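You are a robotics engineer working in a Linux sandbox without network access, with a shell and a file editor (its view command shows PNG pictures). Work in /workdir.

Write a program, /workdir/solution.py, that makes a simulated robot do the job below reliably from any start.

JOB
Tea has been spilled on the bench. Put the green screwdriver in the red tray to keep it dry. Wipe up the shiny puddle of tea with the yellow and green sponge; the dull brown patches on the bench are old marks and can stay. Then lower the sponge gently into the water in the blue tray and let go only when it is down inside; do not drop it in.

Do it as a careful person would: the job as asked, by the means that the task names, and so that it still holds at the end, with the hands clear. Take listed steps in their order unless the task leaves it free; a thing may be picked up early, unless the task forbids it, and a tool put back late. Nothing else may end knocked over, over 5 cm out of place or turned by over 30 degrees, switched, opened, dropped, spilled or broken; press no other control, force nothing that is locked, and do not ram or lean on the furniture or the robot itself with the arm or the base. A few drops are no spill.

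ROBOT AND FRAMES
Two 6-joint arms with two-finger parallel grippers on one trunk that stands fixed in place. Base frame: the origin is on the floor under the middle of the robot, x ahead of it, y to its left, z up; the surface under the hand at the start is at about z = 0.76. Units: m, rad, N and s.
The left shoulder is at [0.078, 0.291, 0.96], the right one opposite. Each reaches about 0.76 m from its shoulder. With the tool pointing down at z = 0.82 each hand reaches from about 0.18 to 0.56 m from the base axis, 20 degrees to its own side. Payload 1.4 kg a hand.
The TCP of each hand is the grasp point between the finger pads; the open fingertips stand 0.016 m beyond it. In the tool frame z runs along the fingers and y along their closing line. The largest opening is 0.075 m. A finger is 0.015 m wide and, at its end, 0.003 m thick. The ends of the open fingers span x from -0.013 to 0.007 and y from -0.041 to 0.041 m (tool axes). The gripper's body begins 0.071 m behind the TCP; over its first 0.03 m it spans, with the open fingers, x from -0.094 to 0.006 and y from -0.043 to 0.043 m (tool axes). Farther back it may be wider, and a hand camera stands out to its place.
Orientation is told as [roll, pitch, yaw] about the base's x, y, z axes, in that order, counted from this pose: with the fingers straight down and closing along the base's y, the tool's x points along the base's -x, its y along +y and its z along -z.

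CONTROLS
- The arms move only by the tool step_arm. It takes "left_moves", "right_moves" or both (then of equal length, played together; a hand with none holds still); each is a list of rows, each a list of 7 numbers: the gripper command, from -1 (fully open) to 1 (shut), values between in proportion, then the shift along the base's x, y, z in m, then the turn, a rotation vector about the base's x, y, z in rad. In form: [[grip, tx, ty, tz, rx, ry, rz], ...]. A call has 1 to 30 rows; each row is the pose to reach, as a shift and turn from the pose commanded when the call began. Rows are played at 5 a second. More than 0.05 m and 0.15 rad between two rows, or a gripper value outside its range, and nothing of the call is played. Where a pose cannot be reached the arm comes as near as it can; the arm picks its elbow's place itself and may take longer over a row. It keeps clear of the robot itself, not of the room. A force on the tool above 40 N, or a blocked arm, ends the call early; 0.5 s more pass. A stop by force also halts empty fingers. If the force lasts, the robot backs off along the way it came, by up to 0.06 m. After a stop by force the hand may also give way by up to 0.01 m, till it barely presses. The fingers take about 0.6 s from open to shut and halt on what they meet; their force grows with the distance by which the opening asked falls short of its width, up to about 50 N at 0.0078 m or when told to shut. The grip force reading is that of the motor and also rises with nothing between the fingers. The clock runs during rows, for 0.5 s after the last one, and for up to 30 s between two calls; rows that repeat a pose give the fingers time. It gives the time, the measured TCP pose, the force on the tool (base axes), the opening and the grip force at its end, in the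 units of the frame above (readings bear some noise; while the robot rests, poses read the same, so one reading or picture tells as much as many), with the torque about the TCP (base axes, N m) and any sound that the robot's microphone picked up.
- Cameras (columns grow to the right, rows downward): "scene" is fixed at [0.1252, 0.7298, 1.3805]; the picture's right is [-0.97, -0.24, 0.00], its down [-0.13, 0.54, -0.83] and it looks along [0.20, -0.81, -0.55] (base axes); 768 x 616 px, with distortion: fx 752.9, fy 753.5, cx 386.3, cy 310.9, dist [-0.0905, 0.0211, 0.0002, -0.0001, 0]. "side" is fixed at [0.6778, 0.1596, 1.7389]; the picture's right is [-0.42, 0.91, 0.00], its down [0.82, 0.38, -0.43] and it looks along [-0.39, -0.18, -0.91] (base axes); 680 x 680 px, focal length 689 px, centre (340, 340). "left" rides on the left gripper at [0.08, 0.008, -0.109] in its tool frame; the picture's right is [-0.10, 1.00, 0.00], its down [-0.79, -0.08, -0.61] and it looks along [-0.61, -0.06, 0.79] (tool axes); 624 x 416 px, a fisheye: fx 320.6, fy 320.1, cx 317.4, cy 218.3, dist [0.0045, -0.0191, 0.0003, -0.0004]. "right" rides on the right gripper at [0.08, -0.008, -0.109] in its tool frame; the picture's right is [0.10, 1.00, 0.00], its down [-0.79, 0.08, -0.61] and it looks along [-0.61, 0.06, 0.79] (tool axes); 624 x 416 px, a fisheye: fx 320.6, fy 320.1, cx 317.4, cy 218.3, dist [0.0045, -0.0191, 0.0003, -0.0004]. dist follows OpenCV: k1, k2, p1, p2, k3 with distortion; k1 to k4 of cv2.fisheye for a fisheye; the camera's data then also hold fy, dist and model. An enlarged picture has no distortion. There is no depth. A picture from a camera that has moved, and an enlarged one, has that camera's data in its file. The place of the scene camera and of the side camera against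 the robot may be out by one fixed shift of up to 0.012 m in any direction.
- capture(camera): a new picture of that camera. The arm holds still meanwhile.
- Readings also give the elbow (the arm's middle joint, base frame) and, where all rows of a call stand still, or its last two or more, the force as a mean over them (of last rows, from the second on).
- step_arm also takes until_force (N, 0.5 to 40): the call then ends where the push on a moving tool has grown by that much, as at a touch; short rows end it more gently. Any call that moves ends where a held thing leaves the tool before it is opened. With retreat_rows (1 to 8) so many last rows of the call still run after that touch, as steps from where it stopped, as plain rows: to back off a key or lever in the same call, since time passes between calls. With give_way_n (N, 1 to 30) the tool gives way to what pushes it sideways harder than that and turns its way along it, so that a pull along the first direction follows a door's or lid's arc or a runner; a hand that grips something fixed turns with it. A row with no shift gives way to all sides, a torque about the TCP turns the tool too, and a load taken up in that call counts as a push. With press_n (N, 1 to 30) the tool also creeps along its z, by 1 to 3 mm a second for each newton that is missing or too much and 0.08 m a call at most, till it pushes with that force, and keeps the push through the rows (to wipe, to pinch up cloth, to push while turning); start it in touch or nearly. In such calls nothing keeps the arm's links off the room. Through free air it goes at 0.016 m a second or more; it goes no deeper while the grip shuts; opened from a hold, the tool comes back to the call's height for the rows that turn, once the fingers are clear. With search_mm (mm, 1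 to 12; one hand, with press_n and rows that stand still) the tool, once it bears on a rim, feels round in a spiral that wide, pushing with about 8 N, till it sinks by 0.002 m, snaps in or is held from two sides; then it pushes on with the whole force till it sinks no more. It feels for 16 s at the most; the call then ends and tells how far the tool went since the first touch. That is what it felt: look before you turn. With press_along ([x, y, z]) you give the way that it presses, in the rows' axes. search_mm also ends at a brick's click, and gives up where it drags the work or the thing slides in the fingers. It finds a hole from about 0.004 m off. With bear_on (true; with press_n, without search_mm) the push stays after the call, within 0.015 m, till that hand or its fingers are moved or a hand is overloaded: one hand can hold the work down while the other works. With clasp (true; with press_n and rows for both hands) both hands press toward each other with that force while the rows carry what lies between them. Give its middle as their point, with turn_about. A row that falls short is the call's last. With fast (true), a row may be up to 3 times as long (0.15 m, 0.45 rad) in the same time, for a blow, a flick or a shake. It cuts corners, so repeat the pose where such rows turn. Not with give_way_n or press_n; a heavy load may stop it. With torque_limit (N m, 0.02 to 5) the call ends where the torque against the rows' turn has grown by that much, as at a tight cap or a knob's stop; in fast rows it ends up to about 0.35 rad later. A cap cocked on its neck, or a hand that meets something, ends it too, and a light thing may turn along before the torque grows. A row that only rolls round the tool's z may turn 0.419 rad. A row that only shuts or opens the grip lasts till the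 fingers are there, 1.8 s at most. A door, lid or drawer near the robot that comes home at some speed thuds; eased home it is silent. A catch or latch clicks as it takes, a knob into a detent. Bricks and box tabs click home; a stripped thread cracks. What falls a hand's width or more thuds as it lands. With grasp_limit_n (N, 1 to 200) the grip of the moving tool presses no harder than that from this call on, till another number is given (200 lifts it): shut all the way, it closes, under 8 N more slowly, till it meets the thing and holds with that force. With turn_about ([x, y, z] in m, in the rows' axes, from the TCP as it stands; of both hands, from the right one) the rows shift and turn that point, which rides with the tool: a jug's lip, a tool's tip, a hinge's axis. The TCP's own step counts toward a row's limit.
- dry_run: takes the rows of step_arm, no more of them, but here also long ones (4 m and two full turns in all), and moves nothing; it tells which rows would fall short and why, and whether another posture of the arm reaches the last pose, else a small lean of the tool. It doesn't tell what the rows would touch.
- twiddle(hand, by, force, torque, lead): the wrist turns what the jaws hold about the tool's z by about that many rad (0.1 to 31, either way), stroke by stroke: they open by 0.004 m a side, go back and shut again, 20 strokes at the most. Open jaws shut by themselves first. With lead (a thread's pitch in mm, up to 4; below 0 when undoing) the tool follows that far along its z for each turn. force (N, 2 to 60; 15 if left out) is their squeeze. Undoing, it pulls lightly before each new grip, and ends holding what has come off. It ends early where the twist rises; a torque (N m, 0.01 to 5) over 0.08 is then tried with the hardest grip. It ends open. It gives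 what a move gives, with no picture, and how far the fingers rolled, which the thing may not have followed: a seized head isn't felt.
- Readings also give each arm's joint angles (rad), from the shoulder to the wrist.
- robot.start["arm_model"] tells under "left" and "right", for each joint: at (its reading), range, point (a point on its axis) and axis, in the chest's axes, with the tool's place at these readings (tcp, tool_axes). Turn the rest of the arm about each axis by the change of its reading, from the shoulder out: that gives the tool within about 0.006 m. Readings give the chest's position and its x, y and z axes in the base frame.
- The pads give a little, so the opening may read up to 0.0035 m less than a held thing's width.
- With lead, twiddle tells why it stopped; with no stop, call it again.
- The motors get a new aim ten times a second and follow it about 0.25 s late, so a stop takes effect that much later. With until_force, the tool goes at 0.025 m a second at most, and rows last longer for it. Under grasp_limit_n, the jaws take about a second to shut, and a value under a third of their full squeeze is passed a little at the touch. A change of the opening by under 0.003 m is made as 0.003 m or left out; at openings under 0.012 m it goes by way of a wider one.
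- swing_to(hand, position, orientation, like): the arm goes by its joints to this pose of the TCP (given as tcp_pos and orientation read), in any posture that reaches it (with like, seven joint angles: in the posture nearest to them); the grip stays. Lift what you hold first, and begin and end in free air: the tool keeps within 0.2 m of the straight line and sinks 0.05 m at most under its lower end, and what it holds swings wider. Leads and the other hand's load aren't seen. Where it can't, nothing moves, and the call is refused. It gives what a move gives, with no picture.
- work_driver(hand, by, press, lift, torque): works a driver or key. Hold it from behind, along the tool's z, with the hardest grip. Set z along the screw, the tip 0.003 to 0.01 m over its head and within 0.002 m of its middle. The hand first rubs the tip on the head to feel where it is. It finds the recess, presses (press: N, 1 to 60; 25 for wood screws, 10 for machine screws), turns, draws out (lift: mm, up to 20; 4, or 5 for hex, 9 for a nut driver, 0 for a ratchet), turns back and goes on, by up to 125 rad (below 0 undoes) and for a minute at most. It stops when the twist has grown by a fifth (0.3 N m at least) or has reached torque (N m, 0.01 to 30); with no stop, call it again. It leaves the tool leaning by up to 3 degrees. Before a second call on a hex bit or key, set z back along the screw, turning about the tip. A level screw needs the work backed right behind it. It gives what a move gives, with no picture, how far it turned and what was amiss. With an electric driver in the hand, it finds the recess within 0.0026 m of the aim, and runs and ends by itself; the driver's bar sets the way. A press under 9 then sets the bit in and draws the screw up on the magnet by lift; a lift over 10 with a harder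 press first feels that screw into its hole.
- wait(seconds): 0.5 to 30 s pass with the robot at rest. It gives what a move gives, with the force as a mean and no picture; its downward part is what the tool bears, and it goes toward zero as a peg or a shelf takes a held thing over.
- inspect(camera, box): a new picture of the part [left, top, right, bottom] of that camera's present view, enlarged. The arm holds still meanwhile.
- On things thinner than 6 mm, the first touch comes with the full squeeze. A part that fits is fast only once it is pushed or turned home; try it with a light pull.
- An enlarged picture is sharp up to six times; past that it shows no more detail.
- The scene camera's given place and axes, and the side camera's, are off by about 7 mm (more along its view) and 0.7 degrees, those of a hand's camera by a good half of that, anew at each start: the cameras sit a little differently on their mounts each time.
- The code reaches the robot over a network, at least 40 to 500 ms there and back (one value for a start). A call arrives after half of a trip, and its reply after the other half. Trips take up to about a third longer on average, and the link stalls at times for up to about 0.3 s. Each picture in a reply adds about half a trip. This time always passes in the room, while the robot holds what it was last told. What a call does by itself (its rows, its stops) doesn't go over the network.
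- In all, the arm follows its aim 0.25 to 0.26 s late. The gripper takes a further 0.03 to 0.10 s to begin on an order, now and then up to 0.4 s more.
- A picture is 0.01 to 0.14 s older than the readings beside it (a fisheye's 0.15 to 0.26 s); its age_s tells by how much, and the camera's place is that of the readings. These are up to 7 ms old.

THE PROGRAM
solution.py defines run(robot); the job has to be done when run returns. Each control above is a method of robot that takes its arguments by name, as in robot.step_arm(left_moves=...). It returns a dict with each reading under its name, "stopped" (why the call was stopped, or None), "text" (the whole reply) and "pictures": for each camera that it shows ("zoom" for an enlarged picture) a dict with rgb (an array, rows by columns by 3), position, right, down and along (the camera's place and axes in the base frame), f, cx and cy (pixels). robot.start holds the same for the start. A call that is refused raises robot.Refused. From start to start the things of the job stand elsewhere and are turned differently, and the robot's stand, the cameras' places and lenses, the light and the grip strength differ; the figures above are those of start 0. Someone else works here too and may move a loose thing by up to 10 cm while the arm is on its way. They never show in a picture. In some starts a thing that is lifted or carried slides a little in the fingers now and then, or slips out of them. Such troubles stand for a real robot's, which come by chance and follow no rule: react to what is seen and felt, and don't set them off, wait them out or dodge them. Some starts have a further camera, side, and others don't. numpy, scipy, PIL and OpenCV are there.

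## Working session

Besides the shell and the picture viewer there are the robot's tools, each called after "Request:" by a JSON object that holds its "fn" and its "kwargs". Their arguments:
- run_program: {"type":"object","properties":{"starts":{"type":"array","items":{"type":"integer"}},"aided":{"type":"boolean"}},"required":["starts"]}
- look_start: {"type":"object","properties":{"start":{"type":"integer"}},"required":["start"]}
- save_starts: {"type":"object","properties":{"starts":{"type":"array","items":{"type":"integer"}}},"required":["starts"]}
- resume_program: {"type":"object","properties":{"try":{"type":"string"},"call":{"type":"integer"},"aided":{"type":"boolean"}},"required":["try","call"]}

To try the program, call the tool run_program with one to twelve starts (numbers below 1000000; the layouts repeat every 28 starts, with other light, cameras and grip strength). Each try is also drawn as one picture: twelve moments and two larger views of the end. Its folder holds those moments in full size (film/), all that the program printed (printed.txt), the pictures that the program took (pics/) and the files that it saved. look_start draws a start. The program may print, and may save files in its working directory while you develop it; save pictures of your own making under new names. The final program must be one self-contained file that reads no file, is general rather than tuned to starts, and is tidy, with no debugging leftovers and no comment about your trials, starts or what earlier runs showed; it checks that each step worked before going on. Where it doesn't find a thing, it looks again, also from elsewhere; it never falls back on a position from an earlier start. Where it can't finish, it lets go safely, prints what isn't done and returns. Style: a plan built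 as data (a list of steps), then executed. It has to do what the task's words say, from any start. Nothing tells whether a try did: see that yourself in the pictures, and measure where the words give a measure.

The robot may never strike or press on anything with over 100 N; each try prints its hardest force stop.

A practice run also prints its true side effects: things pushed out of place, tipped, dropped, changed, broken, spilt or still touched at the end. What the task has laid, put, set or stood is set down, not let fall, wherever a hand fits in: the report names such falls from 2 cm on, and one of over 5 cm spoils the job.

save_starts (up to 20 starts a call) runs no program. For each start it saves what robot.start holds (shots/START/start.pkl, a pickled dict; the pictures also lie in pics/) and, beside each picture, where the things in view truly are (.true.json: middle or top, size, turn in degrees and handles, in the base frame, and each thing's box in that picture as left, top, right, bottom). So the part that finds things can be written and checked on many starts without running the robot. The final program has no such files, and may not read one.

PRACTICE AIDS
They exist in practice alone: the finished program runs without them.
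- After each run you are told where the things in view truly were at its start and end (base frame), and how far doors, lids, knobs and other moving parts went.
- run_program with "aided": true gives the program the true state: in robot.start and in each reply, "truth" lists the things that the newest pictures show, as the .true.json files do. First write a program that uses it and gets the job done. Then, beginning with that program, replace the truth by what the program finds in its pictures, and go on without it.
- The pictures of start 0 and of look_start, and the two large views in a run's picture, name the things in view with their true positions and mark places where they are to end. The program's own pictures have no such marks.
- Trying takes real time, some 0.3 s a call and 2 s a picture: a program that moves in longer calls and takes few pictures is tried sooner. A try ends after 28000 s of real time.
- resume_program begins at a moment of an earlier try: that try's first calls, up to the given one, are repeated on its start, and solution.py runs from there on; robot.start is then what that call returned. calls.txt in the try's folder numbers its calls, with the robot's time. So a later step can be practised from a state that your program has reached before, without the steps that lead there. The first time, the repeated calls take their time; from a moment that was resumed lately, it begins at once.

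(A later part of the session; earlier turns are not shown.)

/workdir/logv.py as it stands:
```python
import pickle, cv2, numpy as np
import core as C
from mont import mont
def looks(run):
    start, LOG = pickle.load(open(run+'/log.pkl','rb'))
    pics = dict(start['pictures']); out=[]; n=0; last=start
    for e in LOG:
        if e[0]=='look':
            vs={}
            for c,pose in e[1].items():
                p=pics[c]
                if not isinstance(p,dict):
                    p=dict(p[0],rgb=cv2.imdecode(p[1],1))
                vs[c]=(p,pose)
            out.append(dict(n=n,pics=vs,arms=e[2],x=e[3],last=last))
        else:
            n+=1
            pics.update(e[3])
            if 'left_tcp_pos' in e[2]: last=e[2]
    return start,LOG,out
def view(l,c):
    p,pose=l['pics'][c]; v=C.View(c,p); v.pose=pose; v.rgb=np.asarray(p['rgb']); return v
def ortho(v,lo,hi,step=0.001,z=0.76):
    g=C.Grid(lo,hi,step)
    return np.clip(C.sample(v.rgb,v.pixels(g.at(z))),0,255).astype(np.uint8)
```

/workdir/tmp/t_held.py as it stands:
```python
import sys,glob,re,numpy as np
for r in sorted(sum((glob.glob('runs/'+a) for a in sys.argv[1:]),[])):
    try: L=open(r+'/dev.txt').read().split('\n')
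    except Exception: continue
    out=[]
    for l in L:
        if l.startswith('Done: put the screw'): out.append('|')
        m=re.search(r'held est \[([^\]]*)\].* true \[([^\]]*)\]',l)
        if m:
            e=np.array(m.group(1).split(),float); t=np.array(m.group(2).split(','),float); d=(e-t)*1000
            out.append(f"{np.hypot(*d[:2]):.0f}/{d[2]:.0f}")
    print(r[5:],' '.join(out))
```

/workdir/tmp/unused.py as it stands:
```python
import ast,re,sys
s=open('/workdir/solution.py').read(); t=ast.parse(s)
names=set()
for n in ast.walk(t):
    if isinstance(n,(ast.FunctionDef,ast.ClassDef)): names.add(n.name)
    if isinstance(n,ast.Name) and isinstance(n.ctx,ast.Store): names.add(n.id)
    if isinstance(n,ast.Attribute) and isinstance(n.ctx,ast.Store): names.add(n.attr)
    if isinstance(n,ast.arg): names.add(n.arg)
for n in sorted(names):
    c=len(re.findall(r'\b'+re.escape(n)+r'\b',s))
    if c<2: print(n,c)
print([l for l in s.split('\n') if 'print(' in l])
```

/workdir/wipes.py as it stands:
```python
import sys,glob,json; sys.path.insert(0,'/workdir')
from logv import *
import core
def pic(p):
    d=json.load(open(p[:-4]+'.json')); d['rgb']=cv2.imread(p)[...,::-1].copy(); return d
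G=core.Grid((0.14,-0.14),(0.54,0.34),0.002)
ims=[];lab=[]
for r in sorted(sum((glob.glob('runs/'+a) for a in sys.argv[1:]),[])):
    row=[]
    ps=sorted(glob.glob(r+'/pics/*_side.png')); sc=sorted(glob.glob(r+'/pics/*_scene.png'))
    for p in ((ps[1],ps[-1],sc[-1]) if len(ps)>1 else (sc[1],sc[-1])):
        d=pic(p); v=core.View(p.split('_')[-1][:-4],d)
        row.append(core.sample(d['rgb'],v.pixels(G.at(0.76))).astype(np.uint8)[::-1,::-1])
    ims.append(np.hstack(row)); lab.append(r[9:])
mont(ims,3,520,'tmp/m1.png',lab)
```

Request:
{"fn": "run_program", "kwargs": {"starts": [65,54,29,30,53,59], "aided": true}}

```text
start 65: the program ran to its end; ended at 221 s after 134 calls; force stops 0; side effects: none; picture: runs/028_start65/film.png
truly, at the start (base frame, m): terminal screwdriver middle [0.312, -0.235, 0.768], turned 90.0 degrees; tray reject top [0.64, -0.01, 0.763], turned 0.0 degrees; sponge middle [0.393, 0.234, 0.776]; TO TEST tray middle [0.706, 0.192, 0.78], turned 162.0 degrees; lead plug middle [0.428, -0.131, 0.764], turned to 0.0 degrees (shut 0.0, open 75.0); lead cable middle [0.441, -0.182, 0.763], turned to -0.0 degrees (shut 0.0, open 75.0); output lead middle [0.458, -0.217, 0.763], turned -141.0 degrees; rubber band middle [0.471, -0.229, 0.761], turned -90.0 degrees; wire offcut middle [0.44, -0.277, 0.761], turned -90.0 degrees; wire offcut middle [0.429, -0.291, 0.761], turned -90.0 degrees; wire offcut middle [0.452, -0.276, 0.761], turned -90.0 degrees; wire offcut middle [0.417, -0.312, 0.761], turned -90.0 degrees; lead plug middle [0.465, -0.301, 0.764], turned to -0.1 degrees (shut 0.0, open 75.0); wire offcut middle [0.41, -0.356, 0.761], turned -90.0 degrees; lead plug middle [0.451, -0.337, 0.764], turned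 to -0.1 degrees (shut 0.0, open 75.0); crimping pliers middle [0.567, -0.17, 0.766], turned 12.0 degrees
truly, at the end (base frame, m): terminal screwdriver middle [0.665, -0.01, 0.772], turned 0.0 degrees; tray reject top [0.641, -0.012, 0.763], turned 0.0 degrees; sponge middle [0.703, 0.196, 0.78]; TO TEST tray middle [0.706, 0.192, 0.78], turned 162.0 degrees; wire offcut middle [0.41, -0.356, 0.761], turned -90.0 degrees; wire offcut middle [0.417, -0.312, 0.761], turned -90.0 degrees; wire offcut middle [0.429, -0.291, 0.761], turned -90.0 degrees; wire offcut middle [0.44, -0.277, 0.761], turned -90.0 degrees; lead plug middle [0.451, -0.337, 0.764], turned to -0.1 degrees (shut 0.0, open 75.0); wired led driver middle [0.334, -0.499, 0.77], turned 15.0 degrees; wired led driver middle [0.369, -0.488, 0.77], turned 16.0 degrees; wire offcut middle [0.452, -0.276, 0.761], turned -90.0 degrees; lead plug middle [0.465, -0.301, 0.764], turned to -0.1 degrees (shut 0.0, open 75.0); wired led driver middle [0.405, -0.477, 0.77], turned 16.0 degrees; terminal release button middle [0.332, -0.523, 0.779], slid to -0.0 (shut 0.0, open 0.002); terminal release button middle [0.368, -0.513, 0.779], slid to -0.0 (shut 0.0, open 0.002)
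truly, parts that move: lead plug turns from 0 (shut) to 75 (open) degrees: 0 at the start, 0 to 0 on the way, 0 at the end; lead cable turns from 0 (shut) to 75 (open) degrees: -0 at the start, -0.1 to -0 on the way, -0 at the end; lead plug turns from 0 (shut) to 75 (open) degrees: -0.1 at the start, -0.1 to -0.1 on the way, -0.1 at the end; lead plug turns from 0 (shut) to 75 (open) degrees: -0.1 at the start, -0.1 to -0.1 on the way, -0.1 at the end; terminal release button slides from 0 (shut) to 2 (open) mm: -0 at the start, -0 to -0 on the way, -0 at the end; lead cable turns from 0 (shut) to 75 (open) degrees: -0.1 at the start, -0.1 to -0.1 on the way, -0.1 at the end; lead cable turns from 0 (shut) to 75 (open) degrees: -0.1 at the start, -0.1 to -0.1 on the way, -0.1 at the end; lead cable turns from 0 (shut) to 75 (open) degrees: -0 at the start, -0 to -0 on the way, -0 at the end
INJECT catch [-0.004   0.0058 -0.0001] / Setback: the fingers do not get around the sponge t [218.9]

start 54: the program ran to its end; ended at 164 s after 125 calls; force stops 0; side effects: none; picture: runs/028_start54/film.png
truly, at the start (base frame, m): terminal screwdriver middle [0.295, -0.276, 0.768], turned -53.0 degrees; tray reject top [0.59, -0.06, 0.763], turned 0.0 degrees; sponge middle [0.386, 0.195, 0.776]; TO TEST tray middle [0.622, 0.157, 0.78], turned 7.0 degrees; lead plug middle [0.378, -0.181, 0.764], turned to 0.0 degrees (shut 0.0, open 75.0); lead cable middle [0.391, -0.232, 0.763], turned to -0.0 degrees (shut 0.0, open 75.0); output lead middle [0.408, -0.267, 0.763], turned -141.0 degrees; rubber band middle [0.421, -0.279, 0.761], turned -90.0 degrees; wire offcut middle [0.39, -0.327, 0.761], turned -90.0 degrees; wire offcut middle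 [0.402, -0.326, 0.761], turned -90.0 degrees; wire offcut middle [0.379, -0.341, 0.761], turned -90.0 degrees; crimping pliers middle [0.517, -0.22, 0.766], turned 12.0 degrees; wire offcut middle [0.367, -0.362, 0.761], turned -90.0 degrees; crimping pliers handle middle [0.521, -0.248, 0.766], turned to 0.0 degrees (shut 0.0, open 32.0); lead plug middle [0.415, -0.351, 0.764], turned to -0.1 degrees (shut 0.0, open 75.0); REJECT tray middle [0.59, -0.06, 0.78], turned 0.0 degrees
truly, at the end (base frame, m): terminal screwdriver middle [0.61, -0.042, 0.772], turned -13.0 degrees; tray reject top [0.594, -0.06, 0.763], turned 0.0 degrees; sponge middle [0.615, 0.156, 0.78]; TO TEST tray middle [0.622, 0.157, 0.78], turned 7.0 degrees; wire offcut middle [0.367, -0.362, 0.761], turned -90.0 degrees; wire offcut middle [0.379, -0.341, 0.761], turned -90.0 degrees; wire offcut middle [0.39, -0.327, 0.761], turned -90.0 degrees; wire offcut middle [0.36, -0.406, 0.761], turned -90.0 degrees; wire offcut middle [0.402, -0.326, 0.761], turned -90.0 degrees; lead plug middle [0.415, -0.351, 0.764], turned to -0.1 degrees (shut 0.0, open 75.0); lead plug middle [0.401, -0.387, 0.764], turned to -0.1 degrees (shut 0.0, open 75.0); output lead middle [0.408, -0.267, 0.763], turned -141.0 degrees; lead cable middle [0.391, -0.232, 0.763], turned to -0.0 degrees (shut 0.0, open 75.0); rubber band middle [0.421, -0.279, 0.761], turned -90.0 degrees; lead cable middle [0.428, -0.402, 0.763], turned to -0.1 degrees (shut 0.0, open 75.0); lead plug middle [0.378, -0.181, 0.764], turned to 0.0 degrees (shut 0.0, open 75.0)
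truly, parts that move: lead plug turns from 0 (shut) to 75 (open) degrees: 0 at the start, 0 to 0 on the way, 0 at the end; lead cable turns from 0 (shut) to 75 (open) degrees: -0 at the start, -0 to -0 on the way, -0 at the end; crimping pliers handle turns from 0 (shut) to 32 (open) degrees: 0 at the start, 0 to 0 on the way, 0 at the end; lead plug turns from 0 (shut) to 75 (open) degrees: -0.1 at the start, -0.1 to -0.1 on the way, -0.1 at the end; lead plug turns from 0 (shut) to 75 (open) degrees: -0.1 at the start, -0.1 to -0.1 on the way, -0.1 at the end; lead cable turns from 0 (shut) to 75 (open) degrees: -0 at the start, -0 to -0 on the way, -0 at the end; lead cable turns from 0 (shut) to 75 (open) degrees: -0.1 at the start, -0.1 to -0.1 on the way, -0.1 at the end; flat nose pliers handle turns from 0 (shut) to 32 (open) degrees: -0 at the start, -0 to -0 on the way, -0 at the end
INJECT catch [ 0.0016 -0.0099 -0.0001] / Setback: the fingers do not get around the sponge t [163.7]

start 29: the program ran to its end; ended at 184 s after 131 calls; force stops 0; side effects: none; picture: runs/028_start29/film.png
truly, at the start (base frame, m): terminal screwdriver middle [0.311, -0.23, 0.768], turned 78.0 degrees; tray reject top [0.617, -0.061, 0.763], turned -177.0 degrees; sponge middle [0.432, 0.088, 0.776]; TO TEST tray middle [0.604, 0.133, 0.78], turned -14.0 degrees; lead plug middle [0.378, -0.181, 0.764], turned to 0.0 degrees (shut 0.0, open 75.0); lead cable middle [0.391, -0.232, 0.763], turned to -0.0 degrees (shut 0.0, open 75.0); output lead middle [0.408, -0.267, 0.763], turned -141.0 degrees; rubber band middle [0.421, -0.279, 0.761], turned -90.0 degrees; wire offcut middle [0.39, -0.327, 0.761], turned -90.0 degrees; wire offcut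 middle [0.402, -0.326, 0.761], turned -90.0 degrees; wire offcut middle [0.379, -0.341, 0.761], turned -90.0 degrees; crimping pliers middle [0.517, -0.22, 0.766], turned 12.0 degrees; wire offcut middle [0.367, -0.362, 0.761], turned -90.0 degrees; lead plug middle [0.415, -0.351, 0.764], turned to -0.1 degrees (shut 0.0, open 75.0); crimping pliers handle middle [0.521, -0.248, 0.766], turned to 0.0 degrees (shut 0.0, open 32.0); lead plug middle [0.401, -0.387, 0.764], turned to -0.1 degrees (shut 0.0, open 75.0)
truly, at the end (base frame, m): terminal screwdriver middle [0.647, -0.039, 0.772], turned 3.0 degrees; tray reject top [0.623, -0.063, 0.763], turned -177.0 degrees; sponge middle [0.593, 0.142, 0.78]; TO TEST tray middle [0.604, 0.133, 0.78], turned -14.0 degrees; wire offcut middle [0.367, -0.362, 0.761], turned -90.0 degrees; wire offcut middle [0.379, -0.341, 0.761], turned -90.0 degrees; wire offcut middle [0.39, -0.327, 0.761], turned -90.0 degrees; wire offcut middle [0.36, -0.406, 0.761], turned -90.0 degrees; wire offcut middle [0.402, -0.326, 0.761], turned -90.0 degrees; lead plug middle [0.401, -0.387, 0.764], turned to -0.1 degrees (shut 0.0, open 75.0); lead plug middle [0.415, -0.351, 0.764], turned to -0.1 degrees (shut 0.0, open 75.0); output lead middle [0.408, -0.267, 0.763], turned -141.0 degrees; lead cable middle [0.391, -0.232, 0.763], turned to -0.0 degrees (shut 0.0, open 75.0); rubber band middle [0.421, -0.279, 0.761], turned -90.0 degrees; lead cable middle [0.428, -0.402, 0.763], turned to -0.1 degrees (shut 0.0, open 75.0); lead plug middle [0.378, -0.181, 0.764], turned to 0.0 degrees (shut 0.0, open 75.0)
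truly, parts that move: lead plug turns from 0 (shut) to 75 (open) degrees: 0 at the start, 0 to 0 on the way, 0 at the end; lead cable turns from 0 (shut) to 75 (open) degrees: -0 at the start, -0 to -0 on the way, -0 at the end; lead plug turns from 0 (shut) to 75 (open) degrees: -0.1 at the start, -0.1 to -0.1 on the way, -0.1 at the end; crimping pliers handle turns from 0 (shut) to 32 (open) degrees: 0 at the start, 0 to 0 on the way, 0 at the end; lead plug turns from 0 (shut) to 75 (open) degrees: -0.1 at the start, -0.1 to -0.1 on the way, -0.1 at the end; lead cable turns from 0 (shut) to 75 (open) degrees: -0 at the start, -0 to -0 on the way, -0 at the end; lead cable turns from 0 (shut) to 75 (open) degrees: -0.1 at the start, -0.1 to -0.1 on the way, -0.1 at the end; lead cable turns from 0 (shut) to 75 (open) degrees: -0.1 at the start, -0.1 to -0.1 on the way, -0.1 at the end
INJECT catch [ 0.0099 -0.0012 -0.0006] / Setback: the fingers do not get around the sponge t [183.7]

start 30: the program ran to its end; ended at 191 s after 158 calls; force stops 0; side effects: none; picture: runs/028_start30/film.png
truly, at the start (base frame, m): terminal screwdriver middle [0.384, -0.101, 0.768], turned 4.0 degrees; tray reject top [0.581, 0.012, 0.763], turned -96.0 degrees; sponge middle [0.519, 0.213, 0.776]; TO TEST tray middle [0.738, 0.229, 0.78], turned 3.0 degrees; wired led driver middle [0.334, -0.499, 0.77], turned 15.0 degrees; wired led driver middle [0.369, -0.488, 0.77], turned 16.0 degrees; output lead middle [0.342, -0.54, 0.774], turned 15.0 degrees; wired led driver middle [0.405, -0.477, 0.77], turned 16.0 degrees; output lead middle [0.379, -0.529, 0.774], turned 16.0 degrees; wired led driver middle [0.436, -0.456, 0.77], turned 16.0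 degrees; output lead middle [0.412, -0.52, 0.773], turned 16.0 degrees; wire offcut middle [0.41, -0.356, 0.761], turned -90.0 degrees; lead cable middle [0.365, -0.571, 0.773], turned to 1.1 degrees (shut 0.0, open 75.0); lead cable middle [0.405, -0.556, 0.775], turned to 1.8 degrees (shut 0.0, open 75.0); output lead middle [0.441, -0.5, 0.774], turned 16.0 degrees; wire offcut middle [0.417, -0.312, 0.761], turned -90.0 degrees
truly, at the end (base frame, m): terminal screwdriver middle [0.582, 0.012, 0.772], turned 104.0 degrees; tray reject top [0.585, 0.014, 0.763], turned -95.0 degrees; sponge middle [0.72, 0.225, 0.78]; TO TEST tray middle [0.738, 0.229, 0.78], turned 3.0 degrees; wire offcut middle [0.41, -0.356, 0.761], turned -90.0 degrees; wire offcut middle [0.417, -0.312, 0.761], turned -90.0 degrees; wire offcut middle [0.429, -0.291, 0.761], turned -90.0 degrees; wire offcut middle [0.44, -0.277, 0.761], turned -90.0 degrees; lead plug middle [0.451, -0.337, 0.764], turned to -0.1 degrees (shut 0.0, open 75.0); wired led driver middle [0.334, -0.499, 0.77], turned 15.0 degrees; wire offcut middle [0.452, -0.276, 0.761], turned -90.0 degrees; wired led driver middle [0.369, -0.488, 0.77], turned 16.0 degrees; lead plug middle [0.465, -0.301, 0.764], turned to -0.1 degrees (shut 0.0, open 75.0); wired led driver middle [0.405, -0.477, 0.77], turned 16.0 degrees; terminal release button middle [0.332, -0.523, 0.779], slid to -0.0 (shut 0.0, open 0.002); terminal release button middle [0.368, -0.513, 0.779], slid to -0.0 (shut 0.0, open 0.002)
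truly, parts that move: lead cable turns from 0 (shut) to 75 (open) degrees: 1.1 at the start, 1.1 to 1.1 on the way, 1.1 at the end; lead cable turns from 0 (shut) to 75 (open) degrees: 1.8 at the start, 1.8 to 1.8 on the way, 1.8 at the end; lead plug turns from 0 (shut) to 75 (open) degrees: -0.1 at the start, -0.1 to -0.1 on the way, -0.1 at the end; lead plug turns from 0 (shut) to 75 (open) degrees: -0.1 at the start, -0.1 to -0.1 on the way, -0.1 at the end; lead cable turns from 0 (shut) to 75 (open) degrees: -0.1 at the start, -0.1 to -0 on the way, -0 at the end; terminal release button slides from 0 (shut) to 2 (open) mm: -0 at the start, -0 to -0 on the way, -0 at the end; lead plug turns from 0 (shut) to 75 (open) degrees: 0 at the start, 0 to 0 on the way, 0 at the end; crimping pliers handle turns from 0 (shut) to 32 (open) degrees: 0 at the start, 0 to 0 on the way, 0 at the end
INJECT catch [-0.0056 -0.0057  0.0002] / Setback: the fingers do not get around the sponge t [190.0]

start 53: the program ran to its end; ended at 236 s after 129 calls; force stops 0; side effects: none; picture: runs/028_start53/film.png
truly, at the start (base frame, m): terminal screwdriver middle [0.298, -0.223, 0.768], turned 161.0 degrees; tray reject top [0.576, 0.032, 0.763], turned -172.0 degrees; sponge middle [0.35, 0.279, 0.776]; TO TEST tray middle [0.524, 0.261, 0.78], turned -72.0 degrees; lead plug middle [0.378, -0.081, 0.764], turned to 0.0 degrees (shut 0.0, open 75.0); lead cable middle [0.391, -0.132, 0.763], turned to -0.0 degrees (shut 0.0, open 75.0); output lead middle [0.408, -0.167, 0.763], turned -141.0 degrees; rubber band middle [0.421, -0.179, 0.761], turned -90.0 degrees; wire offcut middle [0.39, -0.227, 0.761], turned -90.0 degrees; wire offcut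 middle [0.402, -0.226, 0.761], turned -90.0 degrees; wire offcut middle [0.379, -0.241, 0.761], turned -90.0 degrees; wire offcut middle [0.367, -0.262, 0.761], turned -90.0 degrees; crimping pliers middle [0.517, -0.12, 0.766], turned 12.0 degrees; lead plug middle [0.415, -0.251, 0.764], turned to -0.1 degrees (shut 0.0, open 75.0); crimping pliers handle middle [0.521, -0.148, 0.766], turned to 0.0 degrees (shut 0.0, open 32.0); lead plug middle [0.401, -0.287, 0.764], turned to -0.1 degrees (shut 0.0, open 75.0)
truly, at the end (base frame, m): terminal screwdriver middle [0.561, 0.045, 0.772], turned 139.0 degrees; tray reject top [0.579, 0.032, 0.763], turned -172.0 degrees; sponge middle [0.525, 0.285, 0.78]; TO TEST tray middle [0.525, 0.261, 0.78], turned -72.0 degrees; wire offcut middle [0.36, -0.306, 0.761], turned -90.0 degrees; wired led driver middle [0.319, -0.438, 0.77], turned 16.0 degrees; wired led driver middle [0.284, -0.449, 0.77], turned 15.0 degrees; wired led driver middle [0.355, -0.427, 0.77], turned 16.0 degrees; wire offcut middle [0.367, -0.262, 0.761], turned -90.0 degrees; terminal release button middle [0.318, -0.463, 0.779], slid to -0.0 (shut 0.0, open 0.002); wired led driver middle [0.386, -0.406, 0.77], turned 16.0 degrees; terminal release button middle [0.354, -0.452, 0.779], slid to -0.0 (shut 0.0, open 0.002); terminal release button middle [0.282, -0.473, 0.779], slid to -0.0 (shut 0.0, open 0.002); lead plug middle [0.401, -0.287, 0.764], turned to -0.1 degrees (shut 0.0, open 75.0); wire offcut middle [0.379, -0.241, 0.761], turned -90.0 degrees; lead cable middle [0.423, -0.335, 0.763], turned to -0.1 degrees (shut 0.0, open 75.0)
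truly, parts that move: lead plug turns from 0 (shut) to 75 (open) degrees: 0 at the start, 0 to 0 on the way, 0 at the end; lead cable turns from 0 (shut) to 75 (open) degrees: -0 at the start, -0.1 to -0 on the way, -0.1 at the end; lead plug turns from 0 (shut) to 75 (open) degrees: -0.1 at the start, -0.1 to -0.1 on the way, -0.1 at the end; crimping pliers handle turns from 0 (shut) to 32 (open) degrees: 0 at the start, 0 to 0 on the way, 0 at the end; lead plug turns from 0 (shut) to 75 (open) degrees: -0.1 at the start, -0.1 to -0.1 on the way, -0.1 at the end; terminal release button slides from 0 (shut) to 2 (open) mm: -0 at the start, -0 to -0 on the way, -0 at the end; lead plug turns from 0 (shut) to 75 (open) degrees: -0.1 at the start, -0.1 to 0 on the way, -0.1 at the end; lead cable turns from 0 (shut) to 75 (open) degrees: -0 at the start, -0 to -0 on the way, -0 at the end
INJECT catch [ 0.0053  0.0073 -0.0003] / Setback: the fingers do not get around the sponge t [233.2]

start 59: the program ran to its end; ended at 236 s after 160 calls; force stops 0; side effects: none; picture: runs/028_start59/film.png
truly, at the start (base frame, m): terminal screwdriver middle [0.318, -0.197, 0.768], turned -116.0 degrees; tray reject top [0.59, -0.01, 0.763], turned 0.0 degrees; sponge middle [0.404, 0.222, 0.776]; TO TEST tray middle [0.622, 0.203, 0.78], turned 130.0 degrees; lead plug middle [0.378, -0.131, 0.764], turned to 0.0 degrees (shut 0.0, open 75.0); lead cable middle [0.391, -0.182, 0.763], turned to -0.0 degrees (shut 0.0, open 75.0); output lead middle [0.408, -0.217, 0.763], turned -141.0 degrees; rubber band middle [0.421, -0.229, 0.761], turned -90.0 degrees; wire offcut middle [0.39, -0.277, 0.761], turned -90.0 degrees; wire offcut middle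 [0.379, -0.291, 0.761], turned -90.0 degrees; wire offcut middle [0.402, -0.276, 0.761], turned -90.0 degrees; wire offcut middle [0.367, -0.312, 0.761], turned -90.0 degrees; lead plug middle [0.415, -0.301, 0.764], turned to -0.1 degrees (shut 0.0, open 75.0); crimping pliers middle [0.517, -0.17, 0.766], turned 12.0 degrees; lead plug middle [0.401, -0.337, 0.764], turned to -0.1 degrees (shut 0.0, open 75.0); wire offcut middle [0.36, -0.356, 0.761], turned -90.0 degrees
truly, at the end (base frame, m): terminal screwdriver middle [0.597, 0.009, 0.772], turned 150.0 degrees; tray reject top [0.594, -0.009, 0.763], turned 0.0 degrees; sponge middle [0.62, 0.219, 0.78]; TO TEST tray middle [0.622, 0.203, 0.78], turned 130.0 degrees; wire offcut middle [0.367, -0.312, 0.761], turned -90.0 degrees; wire offcut middle [0.36, -0.356, 0.761], turned -90.0 degrees; wire offcut middle [0.379, -0.291, 0.761], turned -90.0 degrees; lead plug middle [0.401, -0.337, 0.764], turned to -0.1 degrees (shut 0.0, open 75.0); wire offcut middle [0.39, -0.277, 0.761], turned -90.0 degrees; wire offcut middle [0.402, -0.276, 0.761], turned -90.0 degrees; lead plug middle [0.415, -0.301, 0.764], turned to -0.1 degrees (shut 0.0, open 75.0); lead cable middle [0.428, -0.352, 0.763], turned to -0.1 degrees (shut 0.0, open 75.0); lead cable middle [0.423, -0.385, 0.763], turned to -0.1 degrees (shut 0.0, open 75.0); wired led driver middle [0.386, -0.456, 0.77], turned 16.0 degrees; output lead middle [0.408, -0.217, 0.763], turned -141.0 degrees; wired led driver middle [0.355, -0.477, 0.77], turned 16.0 degrees
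truly, parts that move: lead plug turns from 0 (shut) to 75 (open) degrees: 0 at the start, 0 to 0 on the way, 0 at the end; lead cable turns from 0 (shut) to 75 (open) degrees: -0 at the start, -0 to -0 on the way, -0 at the end; lead plug turns from 0 (shut) to 75 (open) degrees: -0.1 at the start, -0.1 to -0.1 on the way, -0.1 at the end; lead plug turns from 0 (shut) to 75 (open) degrees: -0.1 at the start, -0.1 to -0.1 on the way, -0.1 at the end; lead cable turns from 0 (shut) to 75 (open) degrees: -0.1 at the start, -0.1 to -0.1 on the way, -0.1 at the end; lead cable turns from 0 (shut) to 75 (open) degrees: -0.1 at the start, -0.1 to -0.1 on the way, -0.1 at the end; lead cable turns from 0 (shut) to 75 (open) degrees: -0 at the start, -0 to -0 on the way, -0 at the end; crimping pliers handle turns from 0 (shut) to 32 (open) degrees: 0 at the start, 0 to 0 on the way, 0 at the end
INJECT catch [-0.006  -0.0067 -0.    ] / Setback: the fingers do not get around the sponge t [233.3]
```

```bash
cd /workdir && python3 tmp/t_str.py '028_*'; python3 tmp/t_held.py '028_*'; python3 events.py '028_*' 2>&1 | cut -c1-260 | head -40; python3 wipes.py '028_*'
```

```text
028_start29 3.8/21/-1 0.6/18/0 v5.1/-7/-0 4.6/20/-1 -0.9/13/-0 v1.2/-4/0 v0.6/-17/-0
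028_start30 -3.4/13/-1 -1.7/18/-0 -0.4/16/-0 v-4.9/-4/0 -4.9/13/-1 0.4/18/-0 v-0.2/-5/-0 v0.5/-16/-0
028_start53 -2.3/12/-0 5.3/13/0 -2.0/13/-0 v4.7/-7/-0 0.9/13/-0 0.3/12/0 v-0.2/-9/0 v-1.0/-21/-0
028_start54 1.5/16/-0 v-7.8/-7/-1 1.6/18/-1 v-0.9/-2/0 v0.5/-14/0
028_start59 -6.4/12/-1 0.7/18/-0 v-4.4/-4/-2 -4.9/14/-1 0.4/19/0 v1.2/-4/-0 v0.6/-15/0
028_start65 -5.1/21/-1 -2.2/14/-0 2.3/17/0 -0.5/18/-0 v7.9/-8/-0 -2.3/20/-0 -0.0/14/-0 v0.3/-4/-0 v0.8/-16/0
6 lineups [0 0 1 0 2 2 1] descents [0 0 0 6]
before rms 0.8 [0.4 0.8 1.2 1.5 1.6]
after rms 6.01 [5.  7.2 7.9 7.9 7.9]
drift rms 6.58 [5.7 7.5 8.7 9.2 9.5]
028_start29 3/0 13/10 14/9 14/7 | 6/2 6/0 6/3 7/2 7/2 8/-3
028_start30 7/4 3/8 3/8 3/8 | 6/2 7/3 7/0 9/2 9/2 8/1
028_start53 4/3 2/4 1/4 0/4 | 2/-1 3/0 4/0 3/-1 5/-2 5/-5
028_start54 8/3 12/6 11/7 11/6 | 3/2 5/-1 4/-1 6/1 5/0 4/-2
028_start59 1/0 13/8 12/8 13/6 | 6/1 7/0 6/4 9/2 8/2 8/-2
028_start65 4/1 12/6 12/6 13/5 | 3/3 1/3 6/5 6/3 6/5 6/1
028_start29 plug gap 28 #64 sponge [ 5. 19.  0.] | 
028_start30 plug gap 9000 | 
028_start53 plug gap 50 #63 sponge [ -8. -14.   0.] | 
028_start54 plug gap 57 | 
028_start59 plug gap 51 | 
028_start65 plug gap 56 | 
```

View /workdir/tmp/m1.png

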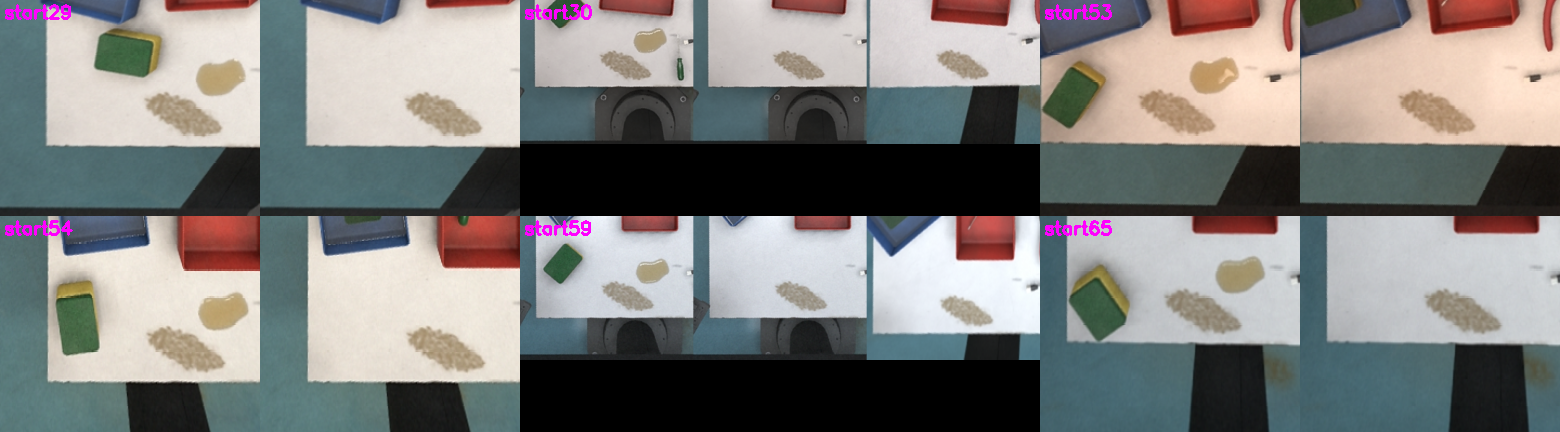

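```bash
cd /workdir && python3 mkfaults.py "{}" && ./build.sh final && awk 'length>120' solution.py; python3 tmp/unused.py; cp solution.py tmp/final_029.py; rm -rf tmp/src_029; cp -r src tmp/src_029; cat src/f_tea.py
```

```text
1411 solution.py
['            print("The %s lies in the %s where no hand fits; it is left there." % (thing, tray))', '            print("Setback:", setback)', '            print("Not done:", words)', '        print("Done:", words)']


# ------------------------------------------------------------------ the tea

class Surface:
    """What pictures show of the bench top, as weighted votes for each cell."""

    GRID = Grid((0.12, -0.45), (0.80, 0.45), 0.002)

    def __init__(self):
        self.tinted, self.glossy, self.white, self.specks, self.seen = np.zeros((5, *self.GRID.shape))
        self.looks = 0

    def add(self, views):
        self.looks += 1
        points = self.GRID.at(BENCH)
        for view in views:
            uv = view.pixels(points)
            hue, sat, val = (sample(channel, uv) for channel in (view.hue, view.sat, view.val))
            hidden, white = sample(~view.hidden, uv) < 0.99, (sat < 0.12) & (val > 0.5)
            amber = (hue > 30) & (hue < 58) & (sat > 0.12) & (sat < 0.48)
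            rough = cv2.medianBlur(np.abs(sat - cv2.blur(sat, (5, 5))), 5) / np.maximum(sat, 0.01)
            _, labels, stats, _ = cv2.connectedComponentsWithStats((hidden | ~white).astype(np.uint8))
            small = stats[labels, cv2.CC_STAT_AREA] * self.GRID.step ** 2 < 0.0008
            weight = view.trust(points) * ~grown(hidden, 3) * np.clip((0.97 - view.burnt) / 0.3, 0.02, 1)
            self.tinted += weight * filled(amber)
            self.glossy += weight * (amber & (sat > 0.24) & (rough < 0.022))
            self.white += weight * white
            self.specks += view.trust(points) * (small & (val < 0.5))
            self.seen += weight

    def puddle(self):
        """The cells of a smooth, amber patch amid white bench, or None.  Old marks are mottled and greyer."""
        count, labels = cv2.connectedComponents(opened(self.tinted > 0.4 * self.seen, 2).astype(np.uint8))
        best, most = None, 0.0004
        for patch in (labels == i for i in range(1, count)):
            around = grown(patch, 6) & ~patch
            gloss = self.glossy[patch].sum() / self.seen[patch].sum()
            area = gloss * patch.sum() * self.GRID.step ** 2
            in_full_view = (self.seen[around] <= 0.2).mean() < 0.015 * self.looks
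            on_white = self.white[around].sum() > 0.6 * self.seen[around].sum()
            if gloss > 0.2 and area > most and in_full_view and on_white:
                best, most = filled(patch), area
        return best

    def clean(self):
        return self.white > 0.7 * self.seen

    def clutter(self):
        """The cells that are not bare bench, and those near dark specks too small to be parts of the robot."""
        return opened(self.white + self.tinted <= 0.3 * self.seen, 1) | grown(self.specks > 0.5, 3)

    def amber(self):
        return opened(self.tinted > 0.3 * self.seen, 1)


def choose_strokes(world, arm, grasp, tea, clutter):
    """The tool's poses at the start and end of two strokes, side by side, that sweep the tea; and their cost.

    The sponge is to overlap the tea on all sides, start beside it, and keep away from everything else.
    """
    points = Surface.GRID.xy[tea]
    middle = (points.min(0) + points.max(0)) / 2
    points = points[::len(points) // 200 + 1] - middle
    spacing = depth_in(~clutter) * Surface.GRID.step
    crowding = 2 * np.maximum(1 - spacing / CLUTTER_MARGIN, 0) ** 2
    lanes, stations = np.linspace(-0.04, 0.04, 17), np.linspace(-0.09, 0.09, 25)
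    first, second = np.nonzero(np.triu(np.tril(np.ones((17, 17)), 8), 2))
    near, far = np.nonzero(np.triu(np.ones((25, 25)), 8))
    plans = []
    for yaw in np.arange(24) * np.pi / 12:
        base = frame((*middle, BENCH + SPONGE[2] / 2), (0, 0, yaw))
        if np.isinf(arm.strain([base @ grasp])[0]):
            continue
        sponges = base @ frame(grid_of(lanes, stations, [0]))
        rims, hands = carry(sponges, BODY["sponge"]), sponges @ grasp
        free = np.minimum(clearance(world, rims, ["sponge"]), hand_clearance(world, hands, SPONGE[1], "sponge"))
        harm = 1e3 * ((free < 0.008) | ~within_reach(arm, hands)) + 10 * np.maximum(0.018 - free, 0)
        harm += crowding[Surface.GRID.cell(rims)].max(1)
        sums = np.pad(harm.reshape(17, 25).cumsum(0).cumsum(1), ((1, 0), (1, 0)))
        sums = sums[second + 1] - sums[first]
        u, v = (points @ base[:2, :2]).T
        off_lane = np.minimum(np.abs(u - lanes[first, None]), np.abs(u - lanes[second, None]))
        off_ends = np.maximum(stations[near, None] - v, v - stations[far, None])
        across = np.clip((SPONGE[0] / 2 - off_lane) / WIPE_MARGIN, 0, 1)
        along = np.clip((SPONGE[1] / 2 - off_ends) / WIPE_MARGIN, 0, 1)
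        covered = (np.abs(v - stations[:, None]) < SPONGE[1] / 2).mean(1)
        costs = 100 * (1 - across @ along.T / len(points)) + sums[:, far + 1] - sums[:, near]
        costs += 12 * np.minimum(covered[near], covered[far]) + 0.02 * ((second - first)[:, None] + far - near)
        i, j = np.unravel_index(costs.argmin(), costs.shape)
        start, end = sorted((near[j], far[j]), key=covered.__getitem__)
        tools = base @ frame(grid_of(lanes[[first[i], second[i]]], stations[[start, end]], [0])) @ grasp
        cost = costs[i, j] + arm.strain(tools).max()
        if cost < 90:
            plans.append((tools.reshape(2, 2, 4, 4), cost))
    return min(plans, key=lambda plan: plan[1], default=(None, np.inf))
```

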